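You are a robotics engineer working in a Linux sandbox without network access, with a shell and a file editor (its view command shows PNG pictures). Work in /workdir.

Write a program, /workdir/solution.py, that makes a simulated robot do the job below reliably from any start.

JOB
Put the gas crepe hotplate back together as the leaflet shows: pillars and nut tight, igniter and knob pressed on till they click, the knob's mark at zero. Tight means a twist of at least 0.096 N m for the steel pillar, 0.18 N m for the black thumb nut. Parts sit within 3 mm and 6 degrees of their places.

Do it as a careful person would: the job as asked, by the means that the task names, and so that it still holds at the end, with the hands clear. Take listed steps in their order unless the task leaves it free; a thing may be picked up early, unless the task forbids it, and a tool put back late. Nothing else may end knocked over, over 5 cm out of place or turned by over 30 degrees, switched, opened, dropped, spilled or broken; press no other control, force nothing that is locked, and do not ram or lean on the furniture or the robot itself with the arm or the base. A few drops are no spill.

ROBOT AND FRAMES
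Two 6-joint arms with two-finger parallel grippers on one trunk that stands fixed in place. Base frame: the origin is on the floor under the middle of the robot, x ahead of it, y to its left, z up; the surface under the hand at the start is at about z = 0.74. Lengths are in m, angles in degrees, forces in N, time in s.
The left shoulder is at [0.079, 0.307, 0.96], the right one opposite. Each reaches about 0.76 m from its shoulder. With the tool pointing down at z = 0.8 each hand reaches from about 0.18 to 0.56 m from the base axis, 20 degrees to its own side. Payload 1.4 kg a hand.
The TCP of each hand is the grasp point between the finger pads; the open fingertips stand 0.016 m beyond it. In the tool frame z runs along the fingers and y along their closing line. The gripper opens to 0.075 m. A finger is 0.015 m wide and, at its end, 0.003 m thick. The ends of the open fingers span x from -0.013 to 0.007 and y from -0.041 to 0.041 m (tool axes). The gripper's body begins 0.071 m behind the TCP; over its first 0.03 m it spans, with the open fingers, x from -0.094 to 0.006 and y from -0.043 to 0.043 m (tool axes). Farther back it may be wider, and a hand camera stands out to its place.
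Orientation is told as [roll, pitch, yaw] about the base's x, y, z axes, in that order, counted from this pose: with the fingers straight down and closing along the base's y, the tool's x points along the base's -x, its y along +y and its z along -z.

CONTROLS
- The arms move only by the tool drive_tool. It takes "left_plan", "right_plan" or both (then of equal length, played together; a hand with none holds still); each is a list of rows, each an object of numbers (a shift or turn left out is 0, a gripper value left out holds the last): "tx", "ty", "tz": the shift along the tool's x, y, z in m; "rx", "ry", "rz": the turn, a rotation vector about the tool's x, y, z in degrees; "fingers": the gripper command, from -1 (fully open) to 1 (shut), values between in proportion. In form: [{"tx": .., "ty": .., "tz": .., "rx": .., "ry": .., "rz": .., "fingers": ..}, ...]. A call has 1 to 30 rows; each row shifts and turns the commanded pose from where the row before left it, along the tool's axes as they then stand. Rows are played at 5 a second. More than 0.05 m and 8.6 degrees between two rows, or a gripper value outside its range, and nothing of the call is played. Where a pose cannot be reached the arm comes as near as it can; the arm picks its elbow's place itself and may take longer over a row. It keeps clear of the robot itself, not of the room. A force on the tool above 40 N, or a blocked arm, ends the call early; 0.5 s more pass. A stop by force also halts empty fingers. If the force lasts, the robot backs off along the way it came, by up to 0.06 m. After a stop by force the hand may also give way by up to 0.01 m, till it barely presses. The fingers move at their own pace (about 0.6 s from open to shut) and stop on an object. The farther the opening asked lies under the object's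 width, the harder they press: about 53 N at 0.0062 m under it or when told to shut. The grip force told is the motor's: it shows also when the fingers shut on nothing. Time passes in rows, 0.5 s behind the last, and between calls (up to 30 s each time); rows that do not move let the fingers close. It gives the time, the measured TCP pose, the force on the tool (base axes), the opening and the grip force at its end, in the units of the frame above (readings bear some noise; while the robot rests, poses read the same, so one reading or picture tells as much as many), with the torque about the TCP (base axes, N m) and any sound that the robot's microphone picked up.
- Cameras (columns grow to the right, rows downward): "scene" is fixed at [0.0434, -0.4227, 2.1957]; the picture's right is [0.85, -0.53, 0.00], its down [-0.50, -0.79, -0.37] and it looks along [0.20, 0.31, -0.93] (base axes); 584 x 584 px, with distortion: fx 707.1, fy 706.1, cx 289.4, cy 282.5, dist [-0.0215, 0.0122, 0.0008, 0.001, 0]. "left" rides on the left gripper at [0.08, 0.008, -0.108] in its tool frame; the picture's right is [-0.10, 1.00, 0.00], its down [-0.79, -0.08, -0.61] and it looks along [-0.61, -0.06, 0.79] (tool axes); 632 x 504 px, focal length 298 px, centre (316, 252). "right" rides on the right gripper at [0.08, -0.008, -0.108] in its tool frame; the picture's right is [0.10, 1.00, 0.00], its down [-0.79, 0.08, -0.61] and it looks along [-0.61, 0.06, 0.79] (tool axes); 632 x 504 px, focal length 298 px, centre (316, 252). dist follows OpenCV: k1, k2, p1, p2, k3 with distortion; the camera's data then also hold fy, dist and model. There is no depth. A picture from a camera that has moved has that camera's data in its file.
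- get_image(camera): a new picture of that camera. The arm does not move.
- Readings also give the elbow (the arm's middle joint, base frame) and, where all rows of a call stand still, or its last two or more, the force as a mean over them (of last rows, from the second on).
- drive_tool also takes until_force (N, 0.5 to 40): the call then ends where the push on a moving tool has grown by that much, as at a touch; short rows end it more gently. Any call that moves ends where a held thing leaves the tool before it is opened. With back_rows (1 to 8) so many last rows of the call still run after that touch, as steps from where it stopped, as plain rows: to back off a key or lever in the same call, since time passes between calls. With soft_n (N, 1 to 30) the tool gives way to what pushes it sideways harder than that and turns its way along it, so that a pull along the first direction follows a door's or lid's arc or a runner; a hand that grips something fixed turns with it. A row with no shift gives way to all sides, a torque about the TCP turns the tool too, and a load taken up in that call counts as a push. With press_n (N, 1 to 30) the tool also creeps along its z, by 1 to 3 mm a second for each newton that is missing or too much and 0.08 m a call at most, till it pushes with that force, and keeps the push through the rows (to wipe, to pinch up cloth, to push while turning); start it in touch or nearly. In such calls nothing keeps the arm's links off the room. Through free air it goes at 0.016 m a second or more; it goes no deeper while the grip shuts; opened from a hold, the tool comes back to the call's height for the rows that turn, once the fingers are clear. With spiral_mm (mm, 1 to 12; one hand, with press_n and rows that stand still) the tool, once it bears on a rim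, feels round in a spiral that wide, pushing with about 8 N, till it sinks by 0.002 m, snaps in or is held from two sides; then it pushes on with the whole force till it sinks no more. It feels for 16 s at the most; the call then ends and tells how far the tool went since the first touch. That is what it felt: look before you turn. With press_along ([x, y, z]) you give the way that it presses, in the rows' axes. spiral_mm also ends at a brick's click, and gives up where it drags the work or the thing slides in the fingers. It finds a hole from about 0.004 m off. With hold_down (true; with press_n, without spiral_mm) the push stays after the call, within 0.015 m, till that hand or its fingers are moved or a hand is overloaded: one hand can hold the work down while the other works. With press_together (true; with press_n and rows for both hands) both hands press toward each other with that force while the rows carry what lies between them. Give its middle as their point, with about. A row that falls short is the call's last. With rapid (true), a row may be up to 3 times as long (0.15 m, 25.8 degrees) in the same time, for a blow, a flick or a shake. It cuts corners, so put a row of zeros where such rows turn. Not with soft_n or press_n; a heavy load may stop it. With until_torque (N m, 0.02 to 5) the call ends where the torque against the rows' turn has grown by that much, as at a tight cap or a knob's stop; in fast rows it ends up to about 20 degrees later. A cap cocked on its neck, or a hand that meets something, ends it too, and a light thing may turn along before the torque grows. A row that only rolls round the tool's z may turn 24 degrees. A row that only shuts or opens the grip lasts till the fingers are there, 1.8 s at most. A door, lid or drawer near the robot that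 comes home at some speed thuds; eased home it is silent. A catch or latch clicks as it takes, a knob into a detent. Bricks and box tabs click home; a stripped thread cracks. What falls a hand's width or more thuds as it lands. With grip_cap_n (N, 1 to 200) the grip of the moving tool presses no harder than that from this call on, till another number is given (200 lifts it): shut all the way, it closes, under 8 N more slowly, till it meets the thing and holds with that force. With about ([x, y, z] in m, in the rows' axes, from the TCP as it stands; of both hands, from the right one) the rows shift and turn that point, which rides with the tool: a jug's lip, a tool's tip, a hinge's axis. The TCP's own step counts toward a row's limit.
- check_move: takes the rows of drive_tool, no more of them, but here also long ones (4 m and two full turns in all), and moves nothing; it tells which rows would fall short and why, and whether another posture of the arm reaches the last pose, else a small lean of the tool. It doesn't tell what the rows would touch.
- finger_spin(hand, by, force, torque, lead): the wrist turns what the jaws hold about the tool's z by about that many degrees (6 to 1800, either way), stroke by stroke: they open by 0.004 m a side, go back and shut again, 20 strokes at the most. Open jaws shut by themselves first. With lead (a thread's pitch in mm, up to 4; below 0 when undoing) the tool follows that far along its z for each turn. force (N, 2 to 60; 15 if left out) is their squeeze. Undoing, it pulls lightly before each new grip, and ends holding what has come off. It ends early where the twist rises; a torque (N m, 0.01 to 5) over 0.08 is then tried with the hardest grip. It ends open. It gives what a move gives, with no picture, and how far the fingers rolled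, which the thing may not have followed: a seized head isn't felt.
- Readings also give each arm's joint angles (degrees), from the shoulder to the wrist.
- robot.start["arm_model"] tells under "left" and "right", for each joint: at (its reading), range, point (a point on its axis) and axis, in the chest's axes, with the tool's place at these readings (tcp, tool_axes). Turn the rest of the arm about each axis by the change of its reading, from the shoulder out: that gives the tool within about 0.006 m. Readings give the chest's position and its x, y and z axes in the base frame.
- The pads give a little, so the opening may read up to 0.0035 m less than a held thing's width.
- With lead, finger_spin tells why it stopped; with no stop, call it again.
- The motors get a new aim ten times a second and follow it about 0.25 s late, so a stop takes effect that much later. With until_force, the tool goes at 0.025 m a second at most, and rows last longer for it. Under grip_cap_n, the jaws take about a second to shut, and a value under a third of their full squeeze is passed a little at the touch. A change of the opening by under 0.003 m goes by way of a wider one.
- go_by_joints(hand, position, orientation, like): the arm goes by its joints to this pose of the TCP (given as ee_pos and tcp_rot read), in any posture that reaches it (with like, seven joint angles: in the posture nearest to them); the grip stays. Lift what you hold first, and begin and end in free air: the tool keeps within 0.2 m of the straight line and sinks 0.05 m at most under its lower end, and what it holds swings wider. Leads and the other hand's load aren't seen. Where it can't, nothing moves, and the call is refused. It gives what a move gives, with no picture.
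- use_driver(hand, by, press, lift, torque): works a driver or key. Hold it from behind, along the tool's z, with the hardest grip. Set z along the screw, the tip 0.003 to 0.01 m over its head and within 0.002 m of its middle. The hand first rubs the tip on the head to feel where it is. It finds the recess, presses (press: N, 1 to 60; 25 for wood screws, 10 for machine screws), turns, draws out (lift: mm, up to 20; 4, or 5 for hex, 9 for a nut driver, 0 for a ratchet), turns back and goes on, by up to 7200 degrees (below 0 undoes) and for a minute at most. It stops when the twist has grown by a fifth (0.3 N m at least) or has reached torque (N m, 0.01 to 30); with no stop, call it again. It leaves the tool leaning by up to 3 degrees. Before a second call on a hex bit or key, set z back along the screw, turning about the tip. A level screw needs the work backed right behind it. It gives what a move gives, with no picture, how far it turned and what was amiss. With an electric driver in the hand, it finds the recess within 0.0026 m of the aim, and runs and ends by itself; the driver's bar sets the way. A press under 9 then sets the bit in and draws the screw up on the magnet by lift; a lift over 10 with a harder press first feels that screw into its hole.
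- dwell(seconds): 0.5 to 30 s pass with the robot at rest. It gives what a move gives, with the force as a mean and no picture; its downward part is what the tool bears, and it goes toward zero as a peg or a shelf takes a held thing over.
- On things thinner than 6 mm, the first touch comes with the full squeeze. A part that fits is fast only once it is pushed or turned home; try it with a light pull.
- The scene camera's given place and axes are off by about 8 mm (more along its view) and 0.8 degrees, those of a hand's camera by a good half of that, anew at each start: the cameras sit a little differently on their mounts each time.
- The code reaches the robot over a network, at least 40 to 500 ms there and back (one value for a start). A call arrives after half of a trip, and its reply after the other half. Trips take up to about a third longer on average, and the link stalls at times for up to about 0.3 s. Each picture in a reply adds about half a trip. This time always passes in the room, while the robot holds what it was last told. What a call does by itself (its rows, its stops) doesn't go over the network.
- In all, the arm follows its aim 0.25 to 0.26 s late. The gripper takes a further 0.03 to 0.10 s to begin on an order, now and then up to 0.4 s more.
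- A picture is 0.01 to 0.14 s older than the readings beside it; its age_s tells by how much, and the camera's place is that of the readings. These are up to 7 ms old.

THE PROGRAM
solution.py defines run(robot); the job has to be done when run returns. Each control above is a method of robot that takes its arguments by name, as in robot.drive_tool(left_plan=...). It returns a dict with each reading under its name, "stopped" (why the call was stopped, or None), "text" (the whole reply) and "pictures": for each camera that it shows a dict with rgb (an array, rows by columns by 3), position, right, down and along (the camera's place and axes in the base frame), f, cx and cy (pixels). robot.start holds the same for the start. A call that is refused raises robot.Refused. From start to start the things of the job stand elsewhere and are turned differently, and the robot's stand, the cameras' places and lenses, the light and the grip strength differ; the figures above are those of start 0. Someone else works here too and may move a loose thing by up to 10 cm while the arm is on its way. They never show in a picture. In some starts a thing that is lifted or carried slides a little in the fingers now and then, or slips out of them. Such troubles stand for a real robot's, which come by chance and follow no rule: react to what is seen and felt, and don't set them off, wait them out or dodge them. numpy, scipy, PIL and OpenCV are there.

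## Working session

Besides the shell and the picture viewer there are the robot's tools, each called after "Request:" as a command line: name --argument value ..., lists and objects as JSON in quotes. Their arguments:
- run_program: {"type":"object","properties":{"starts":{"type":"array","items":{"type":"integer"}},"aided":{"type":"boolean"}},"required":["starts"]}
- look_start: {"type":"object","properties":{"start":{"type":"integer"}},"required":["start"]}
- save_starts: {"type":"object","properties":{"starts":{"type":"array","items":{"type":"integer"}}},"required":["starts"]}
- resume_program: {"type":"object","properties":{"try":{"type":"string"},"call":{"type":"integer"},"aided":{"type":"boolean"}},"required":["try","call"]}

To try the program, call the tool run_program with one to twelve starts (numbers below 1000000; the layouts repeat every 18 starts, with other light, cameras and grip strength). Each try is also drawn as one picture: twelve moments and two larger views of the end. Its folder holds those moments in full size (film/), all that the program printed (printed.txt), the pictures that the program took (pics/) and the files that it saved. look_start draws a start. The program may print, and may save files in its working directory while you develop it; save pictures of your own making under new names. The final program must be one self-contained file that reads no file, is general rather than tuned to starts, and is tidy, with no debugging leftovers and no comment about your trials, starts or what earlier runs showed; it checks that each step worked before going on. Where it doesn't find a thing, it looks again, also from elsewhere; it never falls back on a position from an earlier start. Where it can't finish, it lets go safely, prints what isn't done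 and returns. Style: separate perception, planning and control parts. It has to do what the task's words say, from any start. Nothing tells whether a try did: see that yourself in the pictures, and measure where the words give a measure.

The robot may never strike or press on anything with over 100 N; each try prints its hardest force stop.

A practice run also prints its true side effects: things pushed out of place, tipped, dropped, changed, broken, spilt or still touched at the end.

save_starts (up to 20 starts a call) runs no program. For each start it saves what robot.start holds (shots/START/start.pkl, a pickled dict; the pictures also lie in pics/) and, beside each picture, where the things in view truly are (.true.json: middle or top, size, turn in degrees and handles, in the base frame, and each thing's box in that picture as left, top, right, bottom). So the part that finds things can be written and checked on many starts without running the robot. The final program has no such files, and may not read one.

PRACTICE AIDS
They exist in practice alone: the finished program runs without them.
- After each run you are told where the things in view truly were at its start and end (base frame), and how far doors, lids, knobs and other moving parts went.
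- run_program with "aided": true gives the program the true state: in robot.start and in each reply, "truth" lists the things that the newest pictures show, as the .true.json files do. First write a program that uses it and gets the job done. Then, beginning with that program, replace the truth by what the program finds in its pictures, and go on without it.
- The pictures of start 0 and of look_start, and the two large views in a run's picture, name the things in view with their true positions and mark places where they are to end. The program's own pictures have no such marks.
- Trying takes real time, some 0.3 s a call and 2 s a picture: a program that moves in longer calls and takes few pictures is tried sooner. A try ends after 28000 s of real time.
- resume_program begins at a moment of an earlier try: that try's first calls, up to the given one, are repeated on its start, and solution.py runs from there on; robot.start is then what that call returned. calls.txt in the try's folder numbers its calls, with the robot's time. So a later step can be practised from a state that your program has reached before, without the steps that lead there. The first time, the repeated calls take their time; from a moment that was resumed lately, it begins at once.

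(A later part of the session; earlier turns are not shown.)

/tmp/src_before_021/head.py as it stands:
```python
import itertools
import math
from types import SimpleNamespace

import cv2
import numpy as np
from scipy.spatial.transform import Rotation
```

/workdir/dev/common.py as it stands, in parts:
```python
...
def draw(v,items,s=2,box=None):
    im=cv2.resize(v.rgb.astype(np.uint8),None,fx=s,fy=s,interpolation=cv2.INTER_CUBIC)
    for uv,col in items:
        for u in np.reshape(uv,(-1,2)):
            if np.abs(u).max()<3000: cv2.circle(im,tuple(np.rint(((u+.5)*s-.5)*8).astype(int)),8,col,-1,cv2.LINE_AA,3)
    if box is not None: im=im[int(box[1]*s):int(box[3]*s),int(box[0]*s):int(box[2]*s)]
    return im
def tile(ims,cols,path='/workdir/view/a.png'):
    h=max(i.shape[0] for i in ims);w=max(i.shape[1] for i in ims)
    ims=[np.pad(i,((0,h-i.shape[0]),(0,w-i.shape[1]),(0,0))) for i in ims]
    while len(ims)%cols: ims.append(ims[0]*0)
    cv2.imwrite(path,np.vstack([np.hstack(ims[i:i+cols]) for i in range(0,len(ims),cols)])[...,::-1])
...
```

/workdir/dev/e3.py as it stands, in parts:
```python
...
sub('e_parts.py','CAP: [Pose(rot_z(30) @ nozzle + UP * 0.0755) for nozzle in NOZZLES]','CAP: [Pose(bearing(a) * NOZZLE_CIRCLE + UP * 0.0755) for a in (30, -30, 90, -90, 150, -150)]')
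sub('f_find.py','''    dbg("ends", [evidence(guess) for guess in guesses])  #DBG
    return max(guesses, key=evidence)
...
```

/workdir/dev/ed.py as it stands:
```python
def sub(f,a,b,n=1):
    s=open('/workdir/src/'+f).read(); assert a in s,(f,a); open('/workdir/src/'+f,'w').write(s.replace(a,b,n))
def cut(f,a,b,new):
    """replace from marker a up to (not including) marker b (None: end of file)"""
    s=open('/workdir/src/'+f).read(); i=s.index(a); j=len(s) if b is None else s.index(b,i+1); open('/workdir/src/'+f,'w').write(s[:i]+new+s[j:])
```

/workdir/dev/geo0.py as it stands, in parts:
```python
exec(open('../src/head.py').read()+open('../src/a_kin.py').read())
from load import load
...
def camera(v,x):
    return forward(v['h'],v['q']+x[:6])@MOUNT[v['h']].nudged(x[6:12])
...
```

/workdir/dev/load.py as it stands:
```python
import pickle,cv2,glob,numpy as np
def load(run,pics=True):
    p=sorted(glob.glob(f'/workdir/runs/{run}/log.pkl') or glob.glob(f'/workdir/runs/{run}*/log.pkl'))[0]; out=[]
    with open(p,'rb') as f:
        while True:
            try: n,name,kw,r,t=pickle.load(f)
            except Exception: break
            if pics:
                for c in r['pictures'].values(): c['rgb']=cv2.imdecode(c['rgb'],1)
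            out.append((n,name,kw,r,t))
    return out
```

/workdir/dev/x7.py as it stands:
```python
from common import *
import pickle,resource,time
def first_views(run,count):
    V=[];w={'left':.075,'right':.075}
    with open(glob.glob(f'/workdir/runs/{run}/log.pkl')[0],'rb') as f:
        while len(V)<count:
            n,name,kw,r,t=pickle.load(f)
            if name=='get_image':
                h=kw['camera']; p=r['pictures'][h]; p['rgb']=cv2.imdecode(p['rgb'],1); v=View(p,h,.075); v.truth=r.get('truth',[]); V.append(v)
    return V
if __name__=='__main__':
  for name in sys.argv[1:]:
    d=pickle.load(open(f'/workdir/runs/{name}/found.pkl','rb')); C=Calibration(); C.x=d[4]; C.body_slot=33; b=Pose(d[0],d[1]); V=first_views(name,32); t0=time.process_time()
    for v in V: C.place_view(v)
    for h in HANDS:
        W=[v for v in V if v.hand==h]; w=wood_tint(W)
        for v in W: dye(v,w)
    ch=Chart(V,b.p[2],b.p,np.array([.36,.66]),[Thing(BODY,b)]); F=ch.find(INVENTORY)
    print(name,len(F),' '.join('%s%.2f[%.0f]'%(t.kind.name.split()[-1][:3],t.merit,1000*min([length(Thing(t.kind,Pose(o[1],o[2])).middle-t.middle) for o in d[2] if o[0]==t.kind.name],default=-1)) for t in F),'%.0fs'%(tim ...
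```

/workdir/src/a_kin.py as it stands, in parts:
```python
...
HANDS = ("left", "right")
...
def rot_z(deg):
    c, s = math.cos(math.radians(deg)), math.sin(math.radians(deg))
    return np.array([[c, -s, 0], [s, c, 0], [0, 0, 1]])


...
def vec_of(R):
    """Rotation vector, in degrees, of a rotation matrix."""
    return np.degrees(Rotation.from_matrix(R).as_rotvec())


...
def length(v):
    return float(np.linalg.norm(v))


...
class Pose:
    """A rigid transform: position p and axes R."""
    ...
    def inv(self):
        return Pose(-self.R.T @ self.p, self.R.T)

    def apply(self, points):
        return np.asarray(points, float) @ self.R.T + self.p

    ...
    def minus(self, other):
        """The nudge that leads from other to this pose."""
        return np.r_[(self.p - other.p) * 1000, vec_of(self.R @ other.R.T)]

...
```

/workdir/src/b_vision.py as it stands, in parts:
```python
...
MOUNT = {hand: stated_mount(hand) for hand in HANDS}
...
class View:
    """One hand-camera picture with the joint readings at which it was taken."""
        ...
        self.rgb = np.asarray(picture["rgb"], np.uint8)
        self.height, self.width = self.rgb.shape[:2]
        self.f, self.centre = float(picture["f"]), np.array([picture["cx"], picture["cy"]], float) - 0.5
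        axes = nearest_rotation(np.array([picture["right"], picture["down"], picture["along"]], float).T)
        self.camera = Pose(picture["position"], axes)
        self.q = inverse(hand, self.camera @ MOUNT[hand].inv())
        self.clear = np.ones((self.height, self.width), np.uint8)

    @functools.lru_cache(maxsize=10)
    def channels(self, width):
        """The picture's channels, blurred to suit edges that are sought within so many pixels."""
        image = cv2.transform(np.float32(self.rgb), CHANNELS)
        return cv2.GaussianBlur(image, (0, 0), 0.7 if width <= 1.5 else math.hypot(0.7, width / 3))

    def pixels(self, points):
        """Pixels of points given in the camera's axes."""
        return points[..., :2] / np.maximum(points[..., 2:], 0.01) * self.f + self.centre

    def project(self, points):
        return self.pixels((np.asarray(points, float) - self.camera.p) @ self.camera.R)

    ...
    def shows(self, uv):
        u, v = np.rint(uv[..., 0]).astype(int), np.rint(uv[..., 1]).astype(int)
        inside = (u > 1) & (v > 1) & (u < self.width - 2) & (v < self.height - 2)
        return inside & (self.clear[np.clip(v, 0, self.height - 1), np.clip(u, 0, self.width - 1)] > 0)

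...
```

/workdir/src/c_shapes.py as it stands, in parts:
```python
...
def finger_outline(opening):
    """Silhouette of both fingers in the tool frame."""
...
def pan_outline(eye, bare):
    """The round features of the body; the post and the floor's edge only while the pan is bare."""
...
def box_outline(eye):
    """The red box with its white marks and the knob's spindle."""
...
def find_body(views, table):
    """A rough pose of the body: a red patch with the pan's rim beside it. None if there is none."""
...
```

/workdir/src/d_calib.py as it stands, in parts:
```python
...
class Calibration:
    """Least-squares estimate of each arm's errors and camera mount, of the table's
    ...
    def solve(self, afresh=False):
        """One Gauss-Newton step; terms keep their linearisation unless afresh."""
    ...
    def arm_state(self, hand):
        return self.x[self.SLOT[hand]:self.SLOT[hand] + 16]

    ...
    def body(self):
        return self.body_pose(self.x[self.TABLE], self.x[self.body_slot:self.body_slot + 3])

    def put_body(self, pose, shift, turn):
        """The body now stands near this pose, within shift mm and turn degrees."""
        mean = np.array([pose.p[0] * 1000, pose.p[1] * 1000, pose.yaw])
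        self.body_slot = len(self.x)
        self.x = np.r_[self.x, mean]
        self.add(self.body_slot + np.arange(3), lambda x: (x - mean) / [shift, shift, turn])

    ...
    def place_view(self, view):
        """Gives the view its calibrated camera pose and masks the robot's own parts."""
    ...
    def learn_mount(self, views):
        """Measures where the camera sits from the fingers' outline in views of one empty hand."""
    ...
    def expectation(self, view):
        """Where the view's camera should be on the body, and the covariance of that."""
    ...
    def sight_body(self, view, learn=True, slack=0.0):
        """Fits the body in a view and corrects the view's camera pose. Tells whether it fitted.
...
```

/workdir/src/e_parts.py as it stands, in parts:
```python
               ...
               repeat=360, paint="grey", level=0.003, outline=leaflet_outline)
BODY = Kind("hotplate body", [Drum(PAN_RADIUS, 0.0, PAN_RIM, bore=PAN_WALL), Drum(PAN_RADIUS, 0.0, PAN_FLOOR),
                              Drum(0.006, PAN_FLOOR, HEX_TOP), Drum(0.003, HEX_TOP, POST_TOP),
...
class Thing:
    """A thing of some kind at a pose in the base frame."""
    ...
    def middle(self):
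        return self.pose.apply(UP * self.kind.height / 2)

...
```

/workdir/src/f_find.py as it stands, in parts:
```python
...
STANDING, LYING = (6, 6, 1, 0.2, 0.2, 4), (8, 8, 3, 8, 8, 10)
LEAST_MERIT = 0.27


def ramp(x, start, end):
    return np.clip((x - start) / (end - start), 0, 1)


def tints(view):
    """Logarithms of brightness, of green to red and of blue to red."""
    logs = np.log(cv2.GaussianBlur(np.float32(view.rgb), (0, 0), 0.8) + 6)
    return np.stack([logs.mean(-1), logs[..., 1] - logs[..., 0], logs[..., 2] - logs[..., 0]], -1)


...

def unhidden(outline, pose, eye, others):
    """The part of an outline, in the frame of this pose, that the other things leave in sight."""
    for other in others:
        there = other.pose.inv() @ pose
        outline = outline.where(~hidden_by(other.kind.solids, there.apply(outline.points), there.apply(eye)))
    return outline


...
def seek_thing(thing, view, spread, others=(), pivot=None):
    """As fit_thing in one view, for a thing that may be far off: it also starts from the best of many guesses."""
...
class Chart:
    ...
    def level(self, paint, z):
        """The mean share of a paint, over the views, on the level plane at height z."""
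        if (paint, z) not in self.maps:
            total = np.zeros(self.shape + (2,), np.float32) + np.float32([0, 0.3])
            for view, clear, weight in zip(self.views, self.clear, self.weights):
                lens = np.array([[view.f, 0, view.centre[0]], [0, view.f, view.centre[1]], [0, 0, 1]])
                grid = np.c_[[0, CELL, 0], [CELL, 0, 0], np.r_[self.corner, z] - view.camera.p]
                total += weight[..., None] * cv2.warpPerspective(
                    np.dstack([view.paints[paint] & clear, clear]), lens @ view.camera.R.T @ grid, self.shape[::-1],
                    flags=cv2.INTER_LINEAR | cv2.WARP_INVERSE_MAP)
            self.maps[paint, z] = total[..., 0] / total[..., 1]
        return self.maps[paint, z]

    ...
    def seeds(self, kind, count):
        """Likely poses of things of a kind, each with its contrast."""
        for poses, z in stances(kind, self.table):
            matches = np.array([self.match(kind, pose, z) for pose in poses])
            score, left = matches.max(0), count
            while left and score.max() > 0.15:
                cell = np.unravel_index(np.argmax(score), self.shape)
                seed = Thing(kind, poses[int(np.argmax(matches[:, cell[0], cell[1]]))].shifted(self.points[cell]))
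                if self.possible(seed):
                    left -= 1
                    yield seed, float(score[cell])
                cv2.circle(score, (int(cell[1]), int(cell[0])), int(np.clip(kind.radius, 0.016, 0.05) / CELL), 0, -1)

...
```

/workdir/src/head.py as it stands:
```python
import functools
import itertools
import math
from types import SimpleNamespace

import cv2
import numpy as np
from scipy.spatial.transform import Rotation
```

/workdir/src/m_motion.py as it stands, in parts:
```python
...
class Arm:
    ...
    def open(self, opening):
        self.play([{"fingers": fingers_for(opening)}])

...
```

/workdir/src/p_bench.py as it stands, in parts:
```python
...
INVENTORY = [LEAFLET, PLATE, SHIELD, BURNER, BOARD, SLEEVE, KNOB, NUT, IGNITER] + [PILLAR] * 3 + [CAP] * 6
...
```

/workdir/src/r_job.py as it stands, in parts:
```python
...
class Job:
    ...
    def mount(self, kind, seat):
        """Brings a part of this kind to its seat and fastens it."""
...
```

```bash
cd /workdir/dev; cat > /tmp/e5.py <<'E'
from ed import *
sub('head.py','from scipy.spatial.transform import Rotation\n','')
sub('a_kin.py','''    return np.degrees(Rotation.from_matrix(R).as_rotvec())''','''    axis = np.array([R[2, 1] - R[1, 2], R[0, 2] - R[2, 0], R[1, 0] - R[0, 1]]) / 2
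    sine, cosine = length(axis), (np.trace(R) - 1) / 2
    if sine < 1e-4 and cosine < 0:
        return np.degrees(cv2.Rodrigues(R)[0].ravel())
    return axis * math.degrees(math.atan2(sine, cosine)) / max(sine, 1e-12)''')
cut('f_find.py','def ramp','def tints','''# Each paint by its brightness, green to red and blue to red, as logarithms that are counted from the table's wood.
# Of each, the values at which the paint begins, is full, is still full, and ends.
ANY, GREYISH = (-9, -8, 8, 9), [(-0.12, 0.0, 8, 9), (0.1, 0.25, 0.75, 0.95)]
PAINTS = {"wood": [ANY, (-0.2, -0.1, 0.1, 0.2), (-0.3, -0.15, 0.15, 0.3)],
          "beech": [(-0.3, 0.0, 8, 9), (-0.2, -0.1, -0.05, -0.01), (-0.3, -0.15, 0.15, 0.3)],
          "grey": [ANY, *GREYISH], "white": [(-0.55, -0.25, 8, 9), *GREYISH],
          "black": [(-9, -8, -0.5, -0.15), *GREYISH], "glossy black": [(-9, -8, -0.45, 0.4), *GREYISH],
          "brass": [ANY, (-0.35, -0.2, 8, 9), (-9, -8, -0.45, -0.2)], "copper": [ANY, (-9, -8, -0.35, -0.2), ANY],
          "blue": [ANY, ANY, (0.65, 0.9, 8, 9)]}
TINT_STEPS = (np.arange(256) - 128) / 100


''')
sub('f_find.py','''LEAST_MERIT = 0.27


# Each''','''LEAST_MERIT = 0.27

# Each''')
cut('f_find.py','def dye','def unhidden','''def paint_share(view, paint):
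    """A map, 0 to 255, of a paint in a dyed view."""
    table = np.uint8([np.interp(TINT_STEPS, corners, (0, 255, 255, 0)) for corners in PAINTS[paint]])
    light, green, blue = cv2.split(cv2.LUT(view.tints, np.ascontiguousarray(table.T[None])))
    return cv2.multiply(cv2.multiply(light, green, scale=1 / 255), blue, scale=1 / 255)


def dye(view, wood):
    """Gives the view its tints, counted from the wood and from the table's brightness in this very view."""
    def steps(values):
        return np.uint8(np.clip(values * 100 + 128.5, 0, 255))

    offsets = tints(view) - wood.astype(np.float32)
    view.tints = steps(offsets)
    table = (paint_share(view, "wood") > 230) & (view.clear > 0)
    if table.sum() > 20000:
        view.tints[..., 0] = steps(offsets[..., 0] - np.clip(np.median(offsets[table, 0]), -0.3, 0.3))


''')
sub('f_find.py','view.paints[paint] & clear','paint_share(view, paint) & clear')
sub('f_find.py','''            matches = np.array([self.match(kind, pose, z) for pose in poses])
            score, left = matches.max(0), count
''','''            score, best, left = np.zeros(self.shape, np.float32), np.zeros(self.shape, np.uint8), count
            for k, pose in enumerate(poses):
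                match = self.match(kind, pose, z)
                best[match > score], score = k, np.maximum(match, score)
''')
sub('f_find.py','poses[int(np.argmax(matches[:, cell[0], cell[1]]))]','poses[best[cell]]')
sub('b_vision.py','maxsize=10','maxsize=7')
E
PYTHONPATH=. python3 /tmp/e5.py; (python3 x7.py 019_start113 > /tmp/pa.txt 2>&1 & python3 x7.py 019_start114 019_start121 > /tmp/pb.txt 2>&1; wait); cat /tmp/pa.txt /tmp/pb.txt; free -m; head -5 ../runs/019_start121/trace.txt | cut -c1-250; ls ../runs/019_*/found.pkl
```

```text
019_start113 18 lea0.43[0] pla0.47[0] shi0.49[0] bur0.68[0] boa0.41[0] sle0.65[0] nut0.54[1] kno0.46[0] pil0.47[0] pil0.46[0] pil0.42[0] ign0.41[0] cap0.66[0] cap0.55[0] cap0.55[2] cap0.54[0] cap0.51[1] cap0.48[0] 28s 221
019_start114 18 lea0.54[0] pla0.53[0] shi0.52[0] bur0.55[0] boa0.46[0] sle0.60[0] nut0.76[0] kno0.41[0] ign0.50[0] pil0.47[0] pil0.44[0] pil0.43[0] cap0.64[0] cap0.61[0] cap0.54[0] cap0.53[0] cap0.52[0] cap0.44[0] 27s 220
019_start121 16 lea0.56[0] pla0.52[2] shi0.36[5] bur0.59[1] boa0.59[0] sle0.33[2] kno0.36[1] pil0.54[2] pil0.49[1] ign0.48[2] pil0.37[1] cap0.47[5] cap0.40[2] cap0.37[5] cap0.35[1] cap0.32[1] 32s 327
               total        used        free      shared  buff/cache   available
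Mem:            3987         366        3309          13         555        3621
Swap:              0           0           0
70 207s chart 18 ['copper sleeve', 'gas knob', 'black thumb nut', 'steel pillar', 'brass flame cap', 'brass flame cap', 'brass flame cap', 'brass flame cap', 'brass flame cap'] 
107 316s chart 17 ['brass flame cap'] 
158 462s chart 18 ['brass flame cap'] 
158 462s survey 18 table 742.8 [545.  -91.7 742.8] 1.0 lea 0.60 pla 0.63 shi 0.34 bur 0.50 boa 0.61 sle 0.55 kno 0.63 nut 0.52 pil 0.59 ign 0.56 pil 0.49 pil 0.48 cap 0.53 cap 0.50 cap 0.50 cap 0.50 cap 0.50 cap 0.39 
158 462s == steel pillar right True  cost 2.2 lean 37/37 [395.3 201.5 742.8]  
../runs/019_start113/found.pkl
../runs/019_start114/found.pkl
../runs/019_start121/found.pkl
```

```bash
cd /workdir/dev; cat > x8.py <<'E'
from x7 import *
name=sys.argv[1]; V=first_views(name,32); C=Calibration(); rough=None
d=pickle.load(open(f'/workdir/runs/{name}/found.pkl','rb')); F=[Thing({k.name:k for k in INVENTORY}[t[0]],Pose(t[1],t[2])) for t in d[2]]
for h in HANDS:
    W=[v for v in V if v.hand==h]; print(h,len(W),C.learn_mount(W[:5]),C.arm_state(h)[10:].round(1))
    if C.body_slot is None: C.put_body(find_body(W[:2],C.table),15,6)
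    for v in W[:5]: print(C.sight_body(C.place_view(v)),end=' '); C.solve(True)
    print(C.arm_state(h).round(1),C.body.p,'%.1f'%C.body.yaw,C.table)
    for v in W[5:]:
        C.place_view(v); o=[]
        for t in F:
            if isinstance(t.kind,Turned) and v.shows(v.project(t.middle[None]))[0] and length(t.middle-v.camera.p)<.36:
                f,s,c=seek_thing(t,v,np.array((4,4,.1,.1,.1,1))); o.append('%s%.1f%s'%(t.kind.name.split()[-1][:3],s,f.pose.minus(t.pose)[:2].round(0)))
        print('  ',v.q.round(0),' '.join(o[:5]))
E
python3 x8.py 019_start121
```

```text
left 16 True [-1.9  2.2 -2.3 -0.2 -0.2  0. ]
True True True True True [ 0.2 -0.2  0.4  0.6  1.   2.2  0.3 -0.4 -0.1  0.  -2.3  2.1 -2.1 -0.3 -0.3  0. ] [ 0.5515 -0.0863  0.7402] 1.9 0.7401558719098229
   [50. 47. 56. 75. 88. -1.] ign0.9[2. 1.] cap0.9[11.  1.] cap0.8[11.  1.]
   [ 38.  21.  99.  60.  89. -29.] kno1.0[6. 4.] ign0.8[5. 4.] pil0.7[2. 4.] cap0.9[14.  5.]
   [  1.  15. 110.  62.  82.  44.] kno1.0[3. 6.] pil0.7[-2.  2.] ign0.7[2. 5.] pil0.8[0. 4.] pil0.7[3. 5.]
   [-10.   4. 120.  56.  89. -42.] pil0.7[1. 9.] pil0.5[-1. -0.]
   [-22.  36.  77.  75.  89.  -1.] pil0.7[-2.  5.] pil0.8[2. 9.] pil0.5[0. 2.]
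   [ 11.  42.  73.  79. 102. -44.] pil0.6[1. 4.] pil0.7[3. 7.]
   [13. 43. 68. 78. 85. 23.] kno1.0[4. 3.] pil0.5[ 0. -1.] ign0.9[3. 3.] pil0.7[2. 2.] pil0.6[1. 2.]
   [-22.  44.  53.  76.  70. -75.] pil0.7[1. 5.]
   [ -3.  45.  59.  46.  79. -20.] 
   [ 22.  52.  39.  72. 101.  34.] 
   [ 33.  30.  84.  28. 105.  19.] 
right 16 True [-1.3  3.8  0.9  0.2  0.1 -0.1]
True False True False True [ 0.6  0.5 -0.1  3.7  3.5 -1.2  1.9 -0.4 -0.1  0.1 -1.2  3.8  1.  -0.4 -0.  -0.1] [ 0.5458 -0.0918  0.7405] 1.0 0.7405120169889887
   [ 24.  59.  31.  77.  77. -74.] 
   [ 51.   3. 113.  35. 118.  51.] ign0.8[1. 3.]
   [28. 33. 82. 71. 87.  3.] sle1.0[-2.  2.] cap0.9[1. 4.] cap0.9[1. 4.] cap0.9[ 1. -2.] cap1.0[ 1. -3.]
   [-11.  18. 105.  60.  80.  49.] sle1.0[-1. -3.] cap0.9[ 2. -2.] cap0.9[ 2. -2.]
   [-25.  43.  72.  81.  86.   3.] sle0.8[-6. -6.] cap0.9[-3. -4.] cap0.9[-2. -0.] cap0.9[-2. -4.]
   [-40.  23.  96.  58.  87. -69.] cap0.9[-6. -3.]
   [-54.  55.  44.  81.  79.  66.] 
   [-35.  38.  72.  66.  87.  73.] cap0.9[-0. -5.]
   [ -1.  33.  85.  66.  94. -47.] sle1.0[-4. -3.] cap1.0[-1. -2.] cap1.0[-1. -2.] cap1.0[-4. -1.]
   [-17.  46.  48.  65.  99.  37.] 
   [-27.  51.  35.  67.  67. -39.] 
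```

```bash
cd /workdir/dev; cat > x9.py <<'E'
from x7 import *
for name in sys.argv[1:]:
    V=first_views(name,32); C=Calibration()
    tb=[t for v in V for t in v.truth if t['name']=='hotplate body'][0]; Rt=rot_z(tb['yaw']+90); print(name,'true',np.r_[tb['centre'][:2],.74]+Rt@[.0195,0,0],tb['yaw']+90)
    for h in HANDS:
        W=[v for v in V if v.hand==h]; C.learn_mount(W[:5])
        if C.body_slot is None: C.put_body(find_body(W[:2],C.table),15,6)
        for v in W[:5]:
            C.place_view(v); before=v.camera; e,cov=C.expectation(v); ok=C.sight_body(v); C.solve(True)
            print('  ',h,v.q.round(0),ok,v.camera.minus(before).round(1),np.sqrt(np.diag(cov)).round(1),C.body.p[:2].round(4))
        o=[]
        for v in W[:5]:
            C.place_view(v); before=v.camera; ok=C.sight_body(v,False,1.0); o.append('%s %s'%(ok,(v.camera@MOUNT[h].inv()).minus(before@MOUNT[h].inv()).round(1)))
        print('   resid',*o,sep='\n      ')
E
python3 x9.py 019_start121
```

```text
019_start121 true [ 0.5515 -0.0877  0.74  ] 1.0
   left [45. 39. 74. 37. 90.  1.] True [-0.9  0.6  0.6  0.2  0.4 -0.4] [18.9 21.9  6.2  2.3  2.3  6.5] [ 0.5516 -0.0924]
   left [ 52.  56.  41.  62. 113.  50.] True [ 1.1 -2.6 -0.2 -0.3 -0.9  1.7] [1.2 1.1 0.9 0.4 0.8 0.3] [ 0.5519 -0.0883]
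   left [ 35.  52.  51.  58.  66. -49.] True [-0.4 -0.1 -0.4  0.1  0.1  0.4] [0.9 1.1 0.7 0.3 0.2 0.2] [ 0.5518 -0.087 ]
   left [ 44.  17. 108.  15.  90.   1.] True [-0.7  0.2  0.   0.   0.1  0.4] [0.8 0.9 0.7 0.1 0.1 0.1] [ 0.5515 -0.0863]
   left [44. 45. 47. 66. 90.  1.] True [ 0.2 -0.3 -0.3  0.   0.   0.1] [0.7 0.7 0.5 0.1 0.1 0.1] [ 0.5515 -0.0863]
   resid
      True [-0.9 -0.7  0.1 -0.  -0.1 -0.1]
      True [ 0.4  0.4  0.1 -0.   0.   0. ]
      True [-0.  -0.2 -0.  -0.   0.  -0.1]
      True [ 0.3  0.5 -0.2  0.  -0.   0.1]
      True [ 0.2 -0.1 -0.2  0.   0.   0.2]
   right [26. 56. 39. 76. 90.  1.] True [-4.5 -6.7  3.8 -4.5  2.5  1.7] [13.2 11.   4.5  2.2  2.3  2.7] [ 0.5466 -0.0914]
   right [26. 24. 97. 29. 90.  1.] False [0. 0. 0. 0. 0. 0.] [1.1 1.  0.8 0.2 0.2 0.2] [ 0.5466 -0.0914]
   right [ 36.  44.  63.  61. 118.  69.] True [-0.5 -0.4 -1.5 -0.2 -1.2  0.3] [1.2 1.2 0.7 0.4 0.4 0.2] [ 0.545  -0.0922]
   right [ 14.  41.  70.  58.  62. -68.] False [0. 0. 0. 0. 0. 0.] [1.1 1.  0.7 0.2 0.3 0.2] [ 0.545  -0.0922]
   right [28. 37. 73. 50. 95. 17.] True [ 1.   0.3 -0.8  0.1 -0.4 -0.1] [0.8 0.8 0.5 0.2 0.2 0.2] [ 0.5458 -0.0918]
   resid
      True [-0.4 -0.1  0.   0.   0.3 -0. ]
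      False [0. 0. 0. 0. 0. 0.]
      True [-0.2 -0.5 -0.4 -0.1 -0.1  0.7]
      False [0. 0. 0. 0. 0. 0.]
      True [ 0.5 -0.1 -0.9  0.2 -0.5 -0.3]
```

```bash
cd /workdir/dev; cat > x10.py <<'E'
from x7 import *
name=sys.argv[1]; V=first_views(name,32); C=Calibration(); ims=[]
for h in HANDS:
    W=[v for v in V if v.hand==h]; C.learn_mount(W[:5])
    if C.body_slot is None: C.put_body(find_body(W[:2],C.table),15,6)
    for v in W[:5]:
        C.place_view(v); before=v.camera; ok=C.sight_body(v); C.solve(True)
        if not ok:
            for s in (2,4,6):
                C.place_view(v); ok=C.sight_body(v,False,s); print(s,ok,(v.camera@MOUNT[h].inv()).minus(before@MOUNT[h].inv()).round(1))
            C.place_view(v)
        if h=='right':
            eye=C.body.inv().apply(v.camera.p); o=pan_outline(eye,True)+box_outline(eye)
            ims.append(draw(v,[(v.project(C.body.apply(o.points)),(0,255,0)),(v.pixels(v.mount.inv().apply(finger_outline(.075).points)),(255,0,255))],1))
tile(ims[:4],2)
E
python3 x10.py 019_start121
```

```text
2 False [ 0.  0.  0. -0. -0.  0.]
4 False [ 0.  0.  0. -0. -0.  0.]
6 True [17.7  9.1 17.4  1.9 -3.8 -0.7]
2 True [ 4.9  2.3  1.1  0.5 -0.4 -0.3]
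4 True [ 4.9  2.3  1.1  0.5 -0.4 -0.3]
6 True [ 4.9  2.3  1.1  0.5 -0.4 -0.3]
```

View /workdir/view/a.png

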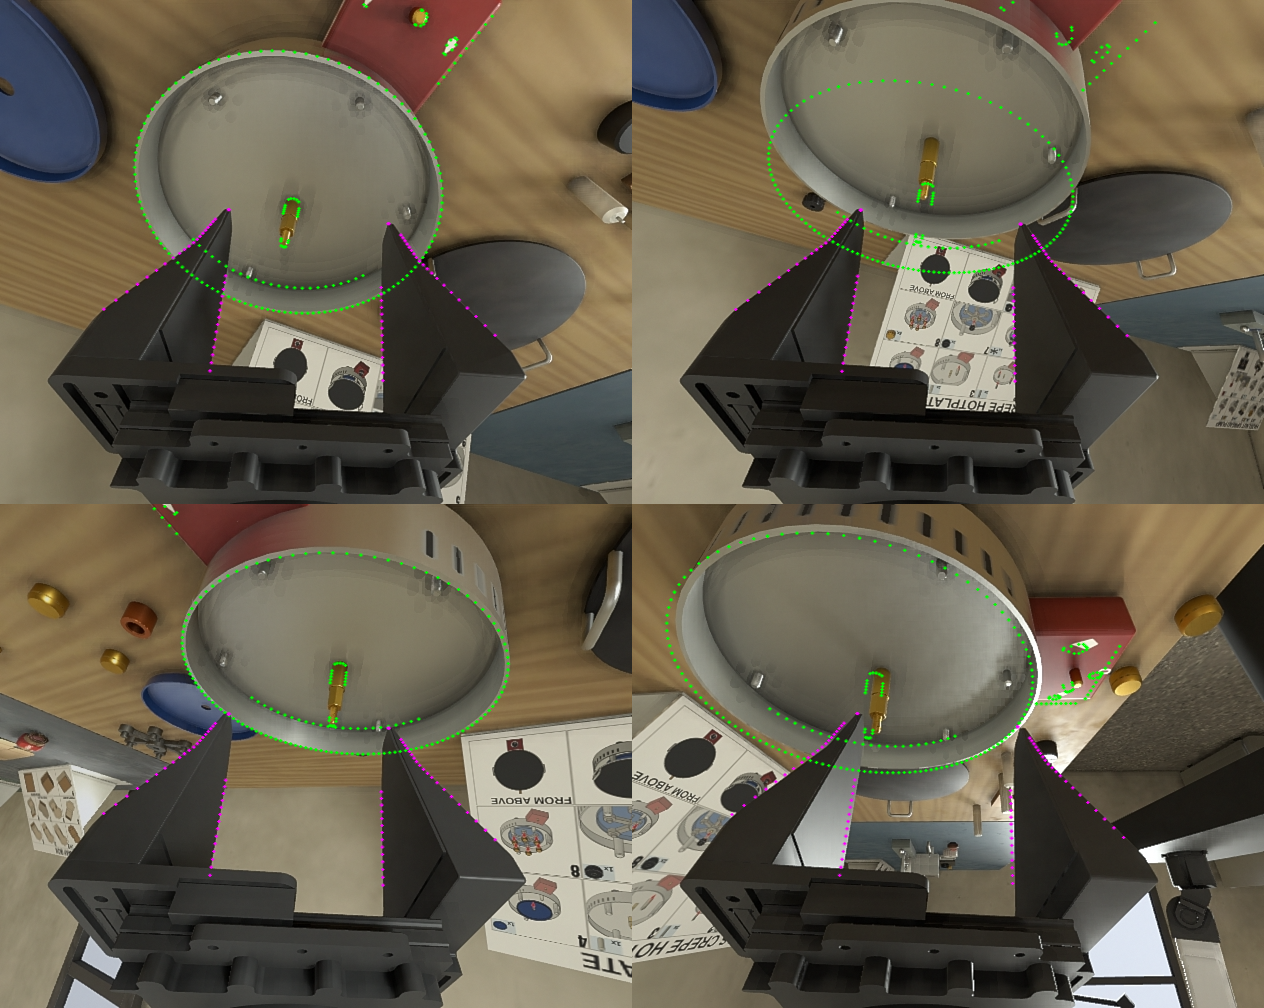

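```bash
cd /workdir/dev; cat > x11.py <<'E'
from common import *
L=[l for l in load('019_start121',False) if l[1]!='note']
for n,name,kw,r,t in L[33:48]:
    if name=='drive_tool':
        h='left' if 'left_plan' in kw else 'right'; print(n,h,len(kw[h+'_plan']),r['time_s'],np.round(r[h+'_joint angles'],1),r[h+'_wrist_force'],r['stopped'])
    else:
        h=kw['camera']; p=dict(r['pictures'][h]); p['rgb']=np.zeros((504,632,3),np.uint8); print(n,'   pic',r.get('time_s'),View(p,h,.075).q.round(1),p.get('age_s'),[k for k in r if k not in ('pictures','truth','text')][:6])
E
python3 x11.py
```

```text
33    pic None [ 33.5  30.4  84.4  27.7 105.   19.4] 0.027 ['stopped', 'taken']
34 left 16 48.3 [-40.3   2.8   0.  101.3  75.2  89.7  -2.2] [4.7, 3.2, 1.8] None
35 right 15 51.9 [25.8 55.9  0.  39.  75.5 89.8  1.1] [7.8, 3.4, 0.5] None
36    pic None [25.8 56.  38.8 75.7 89.8  1.1] 0.03 ['stopped', 'taken']
37 right 4 53.5 [26.  24.2  0.  97.2 28.5 90.2  1.3] [4.0, 2.1, 1.7] None
38    pic None [26.  24.3 97.  28.6 90.2  1.3] 0.043 ['stopped', 'taken']
39 right 10 56.4 [ 36.4  44.1   0.   63.4  61.3 117.8  68.8] [-2.1, -1.6, 0.0] None
40    pic None [ 36.4  44.1  63.3  61.4 117.7  68.8] 0.038 ['stopped', 'taken']
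41 right 18 60.6 [ 13.8  40.9   0.   70.2  58.3  61.8 -68.1] [3.1, 0.5, -0.1] None
42    pic None [ 13.9  40.9  70.2  58.4  61.8 -68. ] 0.039 ['stopped', 'taken']
43 right 11 67.3 [27.6 37.3  0.  73.4 50.3 95.4 16.9] [2.2, 1.5, 1.1] None
44    pic None [27.5 37.4 73.4 50.4 95.4 16.9] 0.047 ['stopped', 'taken']
45 right 13 83.9 [ 23.7  58.2   0.   32.6  76.8  76.6 -74.1] [-9.3, -4.6, -4.0] None
46    pic None [ 23.7  58.7  30.9  77.2  76.5 -74.1] 0.031 ['stopped', 'taken']
47 right 17 148.0 [ 50.7   3.3   0.  112.6  35.3 118.5  50.7] [1.8, 1.5, 0.8] None
```

```bash
cd /workdir/dev; cat > x12.py <<'E'
from x7 import *
name=sys.argv[1]; h=sys.argv[2]; V=first_views(name,34)
tb=[t for v in V for t in v.truth if t['name']=='hotplate body'][0]; Rt=rot_z(tb['yaw']+90); B=Pose(np.r_[tb['centre'][:2],.74]+Rt@[.0195,0,0],Rt)
W=[v for v in V if v.hand==h]
for v in W[:7]:
    C=Calibration(); C.learn_mount(W[:5]); C.put_body(B,1,.3); C.place_view(v); before=v.camera
    ok=C.sight_body(v); print(v.q.round(0),ok,(v.camera@MOUNT[h].inv()).minus(before@MOUNT[h].inv()).round(1),C.arm_state(h)[:10].round(1),C.arm_state(h)[10:].round(1))
E
python3 x12.py 019_start121 right; grep -c . ../runs/019_start121/calls.txt; sed -n 35,40p ../runs/019_start121/calls.txt | cut -c1-200
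```

```text
[26. 56. 39. 76. 90.  1.] True [-5.3 -8.1 -3.6 -4.5  2.5  1.4] [ 0.6  0.3  0.2  3.5  2.7 -1.2  7.9  2.3 -0.1  0. ] [-1.4  3.8  0.9  0.3  0.2 -0.1]
[26. 24. 97. 29. 90.  1.] True [15.4  0.5  6.5 -3.  -0.8  0.2] [ 0.7 -0.4 -0.9  1.9  2.8 -1.  15.7  4.3  0.  -0.1] [-1.6  3.9  0.7  0.3  0.2 -0.1]
[ 36.  44.  63.  61. 118.  69.] True [  0.5 -10.7  -2.5  -5.2   1.6   1.4] [ 0.3  0.2  0.1  3.   2.9 -2.   8.8  3.  -0.1  0. ] [-1.3  3.9  0.9  0.3  0.1 -0.1]
[ 14.  41.  70.  58.  62. -68.] True [-2.9 -3.2 -6.7 -3.9  2.9  1.1] [ 0.9  0.2  0.1  3.6  2.9 -0.8 12.   2.  -0.1  0. ] [-1.4  3.7  0.9  0.1  0.2 -0.1]
[28. 37. 73. 50. 95. 17.] True [-0.9 -8.7 -5.6 -4.7  2.2  1. ] [ 0.5  0.3  0.1  3.4  2.7 -1.4 10.7  2.9 -0.1  0. ] [-1.4  3.9  0.9  0.3  0.2 -0.1]
[ 24.  59.  31.  77.  77. -74.] True [-6.  -7.4 -6.5 -4.5  1.8  1. ] [ 0.6  0.3  0.3  3.   3.1 -1.2  4.5  1.6 -0.1  0. ] [-1.4  3.8  0.9  0.2  0.2 -0.1]
[ 51.   3. 113.  35. 118.  51.] True [  5.2 -13.6  -7.5  -5.6   0.6   0.3] [-0.1  0.4  0.2  2.8  2.5 -2.1  7.7  2.9 -0.1  0.1] [-1.3  3.9  1.   0.3  0.2 -0.1]
954
35 51.9 s drive_tool
36 52.0 s get_image
37 53.5 s drive_tool
38 53.6 s get_image
39 56.4 s drive_tool
40 56.4 s get_image
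```

```bash
cd /workdir; wc -l src/*.py; ls dev; ls runs | tail -5; cat dev/build.py; cat dev/exE.py; cat dev/mode.py; cat dev/rec.py
```

```text
   209 src/a_kin.py
   246 src/b_vision.py
   122 src/c_shapes.py
   178 src/d_calib.py
   228 src/e_parts.py
   283 src/f_find.py
     8 src/head.py
   167 src/k_space.py
   285 src/l_plan.py
   155 src/m_motion.py
   207 src/p_bench.py
   319 src/q_hand.py
   146 src/r_job.py
  2553 total
build.py
common.py
d1.py
d2.py
d3.py
d4.py
data.py
e1.py
e2.py
e3.py
ed.py
ex1.py
ex2.py
ex3.py
exA.py
exB.py
exC.py
exD.py
exE.py
exF.py
exlib.py
fing.py
fing2.py
fit1.py
g1.pkl
g1.py
g2.py
g3.pkl
g3.py
g4.py
g5.py
g6.py
geo0.py
geo1.py
geo2.py
geo3.py
geo4.py
geo5.py
geo6.py
geo7.py
geo8.py
geo9.py
k1.py
k2.py
kin.py
kin0.py
lay.py
layouts.py
lg.py
load.py
mode.py
notes.py
p1.py
p10.py
p11.py
p12.py
p13.py
p14.py
p15.py
p16.py
p17.py
p2.py
p3.py
p4.py
p5.py
p6.py
p7.py
p8.py
p9.py
pnp0.py
pnp1.py
pv.py
q1.py
q2.py
q3.py
q4.py
r1.py
r2.py
r3.py
rec.py
replay.py
s1.py
t1.py
t2.py
t3.py
t4.py
t5.py
t6.py
t7.py
t8.py
t_cal.py
v1.py
v2.py
v3.py
w1.py
x1.py
x10.py
x11.py
x12.py
x2.py
x3.py
x4.py
x5.py
x6.py
x7.py
x8.py
x9.py
019_start122
019_start123
019_start124
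020_start125
020_start126
import sys,glob
parts=['/workdir/src/head.py']+sorted(glob.glob('/workdir/src/[a-y]_*.py'))+['/workdir/dev/'+a for a in sys.argv[1:]]
open('/workdir/solution.py','w').write('\n\n'.join(open(p).read().strip('\n')+'\n' for p in parts))
np.set_printoptions(precision=1,suppress=True,linewidth=200)
DBG=SimpleNamespace(robot=None,f=None,k=0,truth=[],skip=[],loose=[],failed=[],limit=2700)
def dbg(*a,view=None,things=()):
    tag=''
    if view is not None:
        DBG.k+=1; tag='#%d'%DBG.k
        im=cv2.resize(view.rgb.astype(np.uint8),None,fx=2,fy=2,interpolation=cv2.INTER_CUBIC)
        for t in things:
            uv=view.project(t.pose.apply(t.kind.outline(t.pose.inv().apply(view.camera.p)).points))
            for u,ok in zip(uv,view.shows(uv)):
                if np.abs(u).max()<3000: cv2.circle(im,tuple(int(x) for x in np.rint(((u+.5)*2-.5)*8)),8,(0,255,0) if ok else (255,0,255),-1,cv2.LINE_AA,3)
        os.makedirs('dbg',exist_ok=True); cv2.imwrite('dbg/%03d.jpg'%DBG.k,im[...,::-1],[1,88])
        DBG.robot.note(k=DBG.k,tag=a[0],camera=(view.camera.p,view.camera.R),mount=(view.mount.p,view.mount.R),things=[(t.kind.name,t.pose.p,t.pose.R) for t in things])
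    print(DBG.robot.n,'%.0fs'%DBG.robot.t,*[np.round(np.array(x,float),2).tolist() if isinstance(x,list) else x for x in a],tag,file=DBG.f,flush=True)
def tru(bench,thing):
    """estimate minus truth (mm), both relative to the body"""
    T=DBG.robot.truth; B=[t for t in T if t['name']=='hotplate body'] or [t for t in DBG.robot.start.get('truth',[]) if t['name']=='hotplate body']
    L=[t for t in T if t['name']==thing.kind.name]
    if not B or not L: return ''
    R=rot_z(B[0]['yaw']+90); b=bench.calibration.body
    shift=b.p-(np.r_[B[0]['centre'][:2],.74]+R@[.0205,0,0])
    t=min(L,key=lambda t:length(np.array(t['centre'])+shift-thing.middle))
    return 'tru %s T%d Y%d z%.0f'%((thing.middle-shift-t['centre'])*1000,t['tilt'],t['yaw'],t['foot_top_z'][0]*1000-740)
def dev_plan(job):
    b=job.bench; B=b.calibration.body
    dbg('survey',len(b.things),'table %.1f'%(b.table*1000),B.p*1000,'%.1f'%B.yaw,' '.join('%s %.2f'%(t.kind.name.split()[-1][:3],t.merit) for t in b.things))
    pickle.dump((B.p,B.R,[(t.kind.name,t.pose.p,t.pose.R,t.merit) for t in b.things],b.border,b.calibration.x),open('found.pkl','wb'))
    MODE(B)
def run(robot):
    import traceback
    robot=DBG.robot=Rec(robot); DBG.f=open('trace.txt','w'); job=Job(robot)
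    try: job.work(); print("done",robot.t,DBG.failed)
    except Exception as e: dbg(traceback.format_exc()); print('FAIL',robot.t,repr(e))
def MODE(B): pass
import pickle, time as _time, os
class Rec:
    """development wrapper: logs every call and reply; can replay the calls of an earlier try first"""
    def __init__(s,robot,replay=None,upto=0):
        s._r=robot; s.start=robot.start; s.Refused=robot.Refused; s._f=open('log.pkl','wb'); s.n=0; s.t=0; s.truth=[]; s.old=[]; s.upto=upto
        if replay:
            with open(replay,'rb') as f:
                while True:
                    try: e=pickle.load(f)
                    except Exception: break
                    if e[1]!='note' and e[0]<=upto: s.old.append(e)
            for e in s.old:
                for c in e[3]['pictures'].values(): c['rgb']=cv2.imdecode(c['rgb'],1)
            s.start=s.old[0][3]
        s._put('start',{},s.start)
    def _put(s,name,kw,r):
        s.t=r.get('time_s',s.t); s.truth=r.get('truth',s.truth)
        r=dict(r); r.pop('arm_model',None)
        r['pictures']={c:{**p,'rgb':cv2.imencode('.png',p['rgb'])[1]} for c,p in r.get('pictures',{}).items()}
        pickle.dump((s.n,name,kw,r,_time.time()),s._f); s._f.flush()
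    def note(s,**kw): s._put('note',kw,{})
    def __getattr__(s,name):
        f=getattr(s._r,name)
        def g(**kw):
            s.n+=1
            if s.n<=s.upto:
                e=s.old[s.n]; assert e[1]==name,(s.n,e[1],name)
                s._put(name,e[2],e[3])
                if 'refused' in e[3]: raise s.Refused(e[3]['refused'])
                return e[3]
            try: r=f(**kw)
            except s.Refused as e: s._put(name,kw,{'refused':str(e)}); raise
            s._put(name,kw,r); return r
        return g
```

```bash
cd /workdir; cat src/m_motion.py
```

```text
# ======================================================================================
# Control: moving the arms
# ======================================================================================

ROW_SHIFT, ROW_TURN, ROWS_PER_CALL = 0.045, 8.4, 30
ROW_KEYS = ("tx", "ty", "tz", "rx", "ry", "rz")
STIFFNESS = np.radians([80.0, 80.0, 80.0, 10.0, 10.0, 10.0])
DITHER = np.array([0.3, 0.8, -0.7, 0.6, 0.6, 0.5])


class Setback(Exception):
    """A step did not work out; it may be tried again."""


class Short(Setback):
    """An arm did not get as far as it was told to."""


def fingers_for(opening):
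    return float(np.clip(1 - 2 * opening / MAX_OPENING, -1, 1))


def strain(hand, q, force, point):
    """How far beyond q the joints must aim to exert a force at a point (tool frame), in degrees."""
    here = forward(hand, q).apply(point)
    levers = np.array([forward(hand, q + d).apply(point) - here for d in np.eye(6) * 0.01]) / math.radians(0.01)
    return levers @ force / STIFFNESS


class Arm:
    """One arm. All poses given to it and told by it are true ones, corrected by the calibration.

    The joints stick within a few tenths of a degree of their aim. A fading dither leaves them in
    the middle of that play, where the readings also tell where the aim is."""

    def __init__(self, robot, hand, calibration):
        self.robot, self.hand, self.calibration = robot, hand, calibration
        self.load, self.drift, self.sounds = None, Pose(), ""
        self.absorb(robot.start)
        self.aim = self.q

    def absorb(self, reply):
        self.reply = reply
        self.q = inverse(self.hand, read_pose(reply, self.hand))
        self.opening, self.squeezing = reply[self.hand + "_width"], reply[self.hand + "_gripper_force"] > 5
        self.sounds += str(reply.get("heard", ""))
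        return reply

    @property
    def linkage(self):
        return self.calibration.linkage(self.hand, self.drift)

    @property
    def pose(self):
        return self.linkage.pose(self.q)

    def rows(self, joints, shift=ROW_SHIFT, turn=ROW_TURN):
        """Rows that lead the aim through these joint angles; the aim is taken to follow them."""
        rows = []
        for goal in map(clamped, joints):
            for count in itertools.count(1):
                chain = [forward(self.hand, self.aim + (goal - self.aim) * k / count) for k in range(count + 1)]
                steps = [a.inv() @ b for a, b in zip(chain, chain[1:])]
                if all(length(step.p) <= shift and length(vec_of(step.R)) <= turn for step in steps):
                    break
            rows += [dict(zip(ROW_KEYS, map(float, np.r_[step.p, vec_of(step.R)]))) for step in steps]
            self.aim = goal
        return rows

    def play(self, rows, **options):
        for first in range(0, len(rows), ROWS_PER_CALL):
            try:
                reply = self.absorb(self.robot.drive_tool(**{self.hand + "_plan": rows[first:first + ROWS_PER_CALL]}, **options))
            except self.robot.Refused as refusal:
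                reply = {"stopped": str(refusal)}
            short = [reply[key] for key in reply if "out of reach" in key]
            if reply["stopped"] or short:
                self.aim = self.q
                raise (Setback if reply["stopped"] else Short)(f"the {self.hand} arm stopped: {reply['stopped'] or short[0]}")

    def joints(self, poses):
        linkage = self.linkage
        return [self.loaded(linkage.joints(pose)) for pose in poses]

    def loaded(self, q):
        return q if self.load is None else q + strain(self.hand, q, *self.load)

    def move(self, *poses, opening=None, shift=ROW_SHIFT, turn=ROW_TURN, rest=0, **options):
        rows = self.rows(self.joints(poses), shift, turn) + [{} for _ in range(rest)]
        if opening is not None:
            rows[0]["fingers"] = fingers_for(opening)
        self.play(rows, **options)

    @staticmethod
    def dither(q):
        """The nearer the elbow is to straight, the less shoulder and elbow may shake without it reading as a force."""
        share = np.clip((q[2] - FOREARM_BEND) / 34, 0.3, 1)
        return DITHER * [1, share, share, 1, 1, 1]

    def settle(self, *poses, within=0.9, tries=3, shake=1.0, opening=None, **pace):
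        """Moves in free air through these poses and brings the tool exactly to the last."""
        joints = self.joints(poses)
        for attempt in range(tries):
            dither = self.dither(joints[-1]) * shake
            fading = [joints[-1] + dither * size * (-1) ** k for k, size in enumerate(np.linspace(1, 0.25, 8))]
            rows = self.rows(joints, **pace) + self.rows(fading + joints[-1:])
            if opening is not None:
                rows[0]["fingers"], opening = fingers_for(opening), None
            self.play(rows)
            self.aim, joints = self.aim + (self.loaded(self.q) - self.aim) * (0.6 if attempt else 0.9), joints[-1:]
            if length(poses[-1].minus(self.pose) * [1, 1, 0.4, 1, 1, 0.5]) < within:
                break

    def creep(self, *poses, shake=0.6, rest=0, **options):
        """A slow move through close poses; a steady dither keeps the joints from sticking."""
        joints = self.joints(poses)
        shaken = [q + self.dither(q) * shake * (-1) ** k for k, q in enumerate(joints)]
        self.play(self.rows(shaken + joints[-1:]) + [{} for _ in range(rest)], **options)

    def turn(self, *poses, torque):
        """Turns what the fingers hold through these poses. Tells whether it resisted with this torque."""
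        try:
            self.move(*poses, until_torque=torque)
        except Setback as stop:
            dbg("turn stop", str(stop)[22:80])  #DBG
            if self.opening < 0.003 or not any(words in str(stop) for words in ("torque grew", "left the tool")):
                raise
            return True
        return False

    def regrip(self, *poses, opening, force):
        """Opens the fingers, moves through these poses and shuts them again."""
        self.play([{"fingers": fingers_for(opening)}] + self.rows(self.joints(poses)) + [{}, {}, {"fingers": 1.0}], grip_cap_n=force)

    def twist(self, point):  #DBG
        force, moment = (np.array(self.reply[self.hand + key]) for key in ("_wrist_force", "_moment"))  #DBG
        return float((moment + np.cross(self.pose.p - point, force))[2])  #DBG

    def relax(self):
        """Takes all strain off the tool where it is."""
        self.load = None
        self.play(self.rows([self.q], shift=0.004))

    def grip(self, force):
        self.play([{"fingers": 1.0}], grip_cap_n=force)

    def open(self, opening):
        self.play([{"fingers": fingers_for(opening)}])

    def picture(self):
        reply = self.robot.get_image(camera=self.hand)
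        self.sounds += str(reply.get("heard", ""))
        view = self.calibration.place_view(View(reply["pictures"][self.hand], self.hand, self.opening))
        view.camera = self.drift @ view.camera
        return view
```

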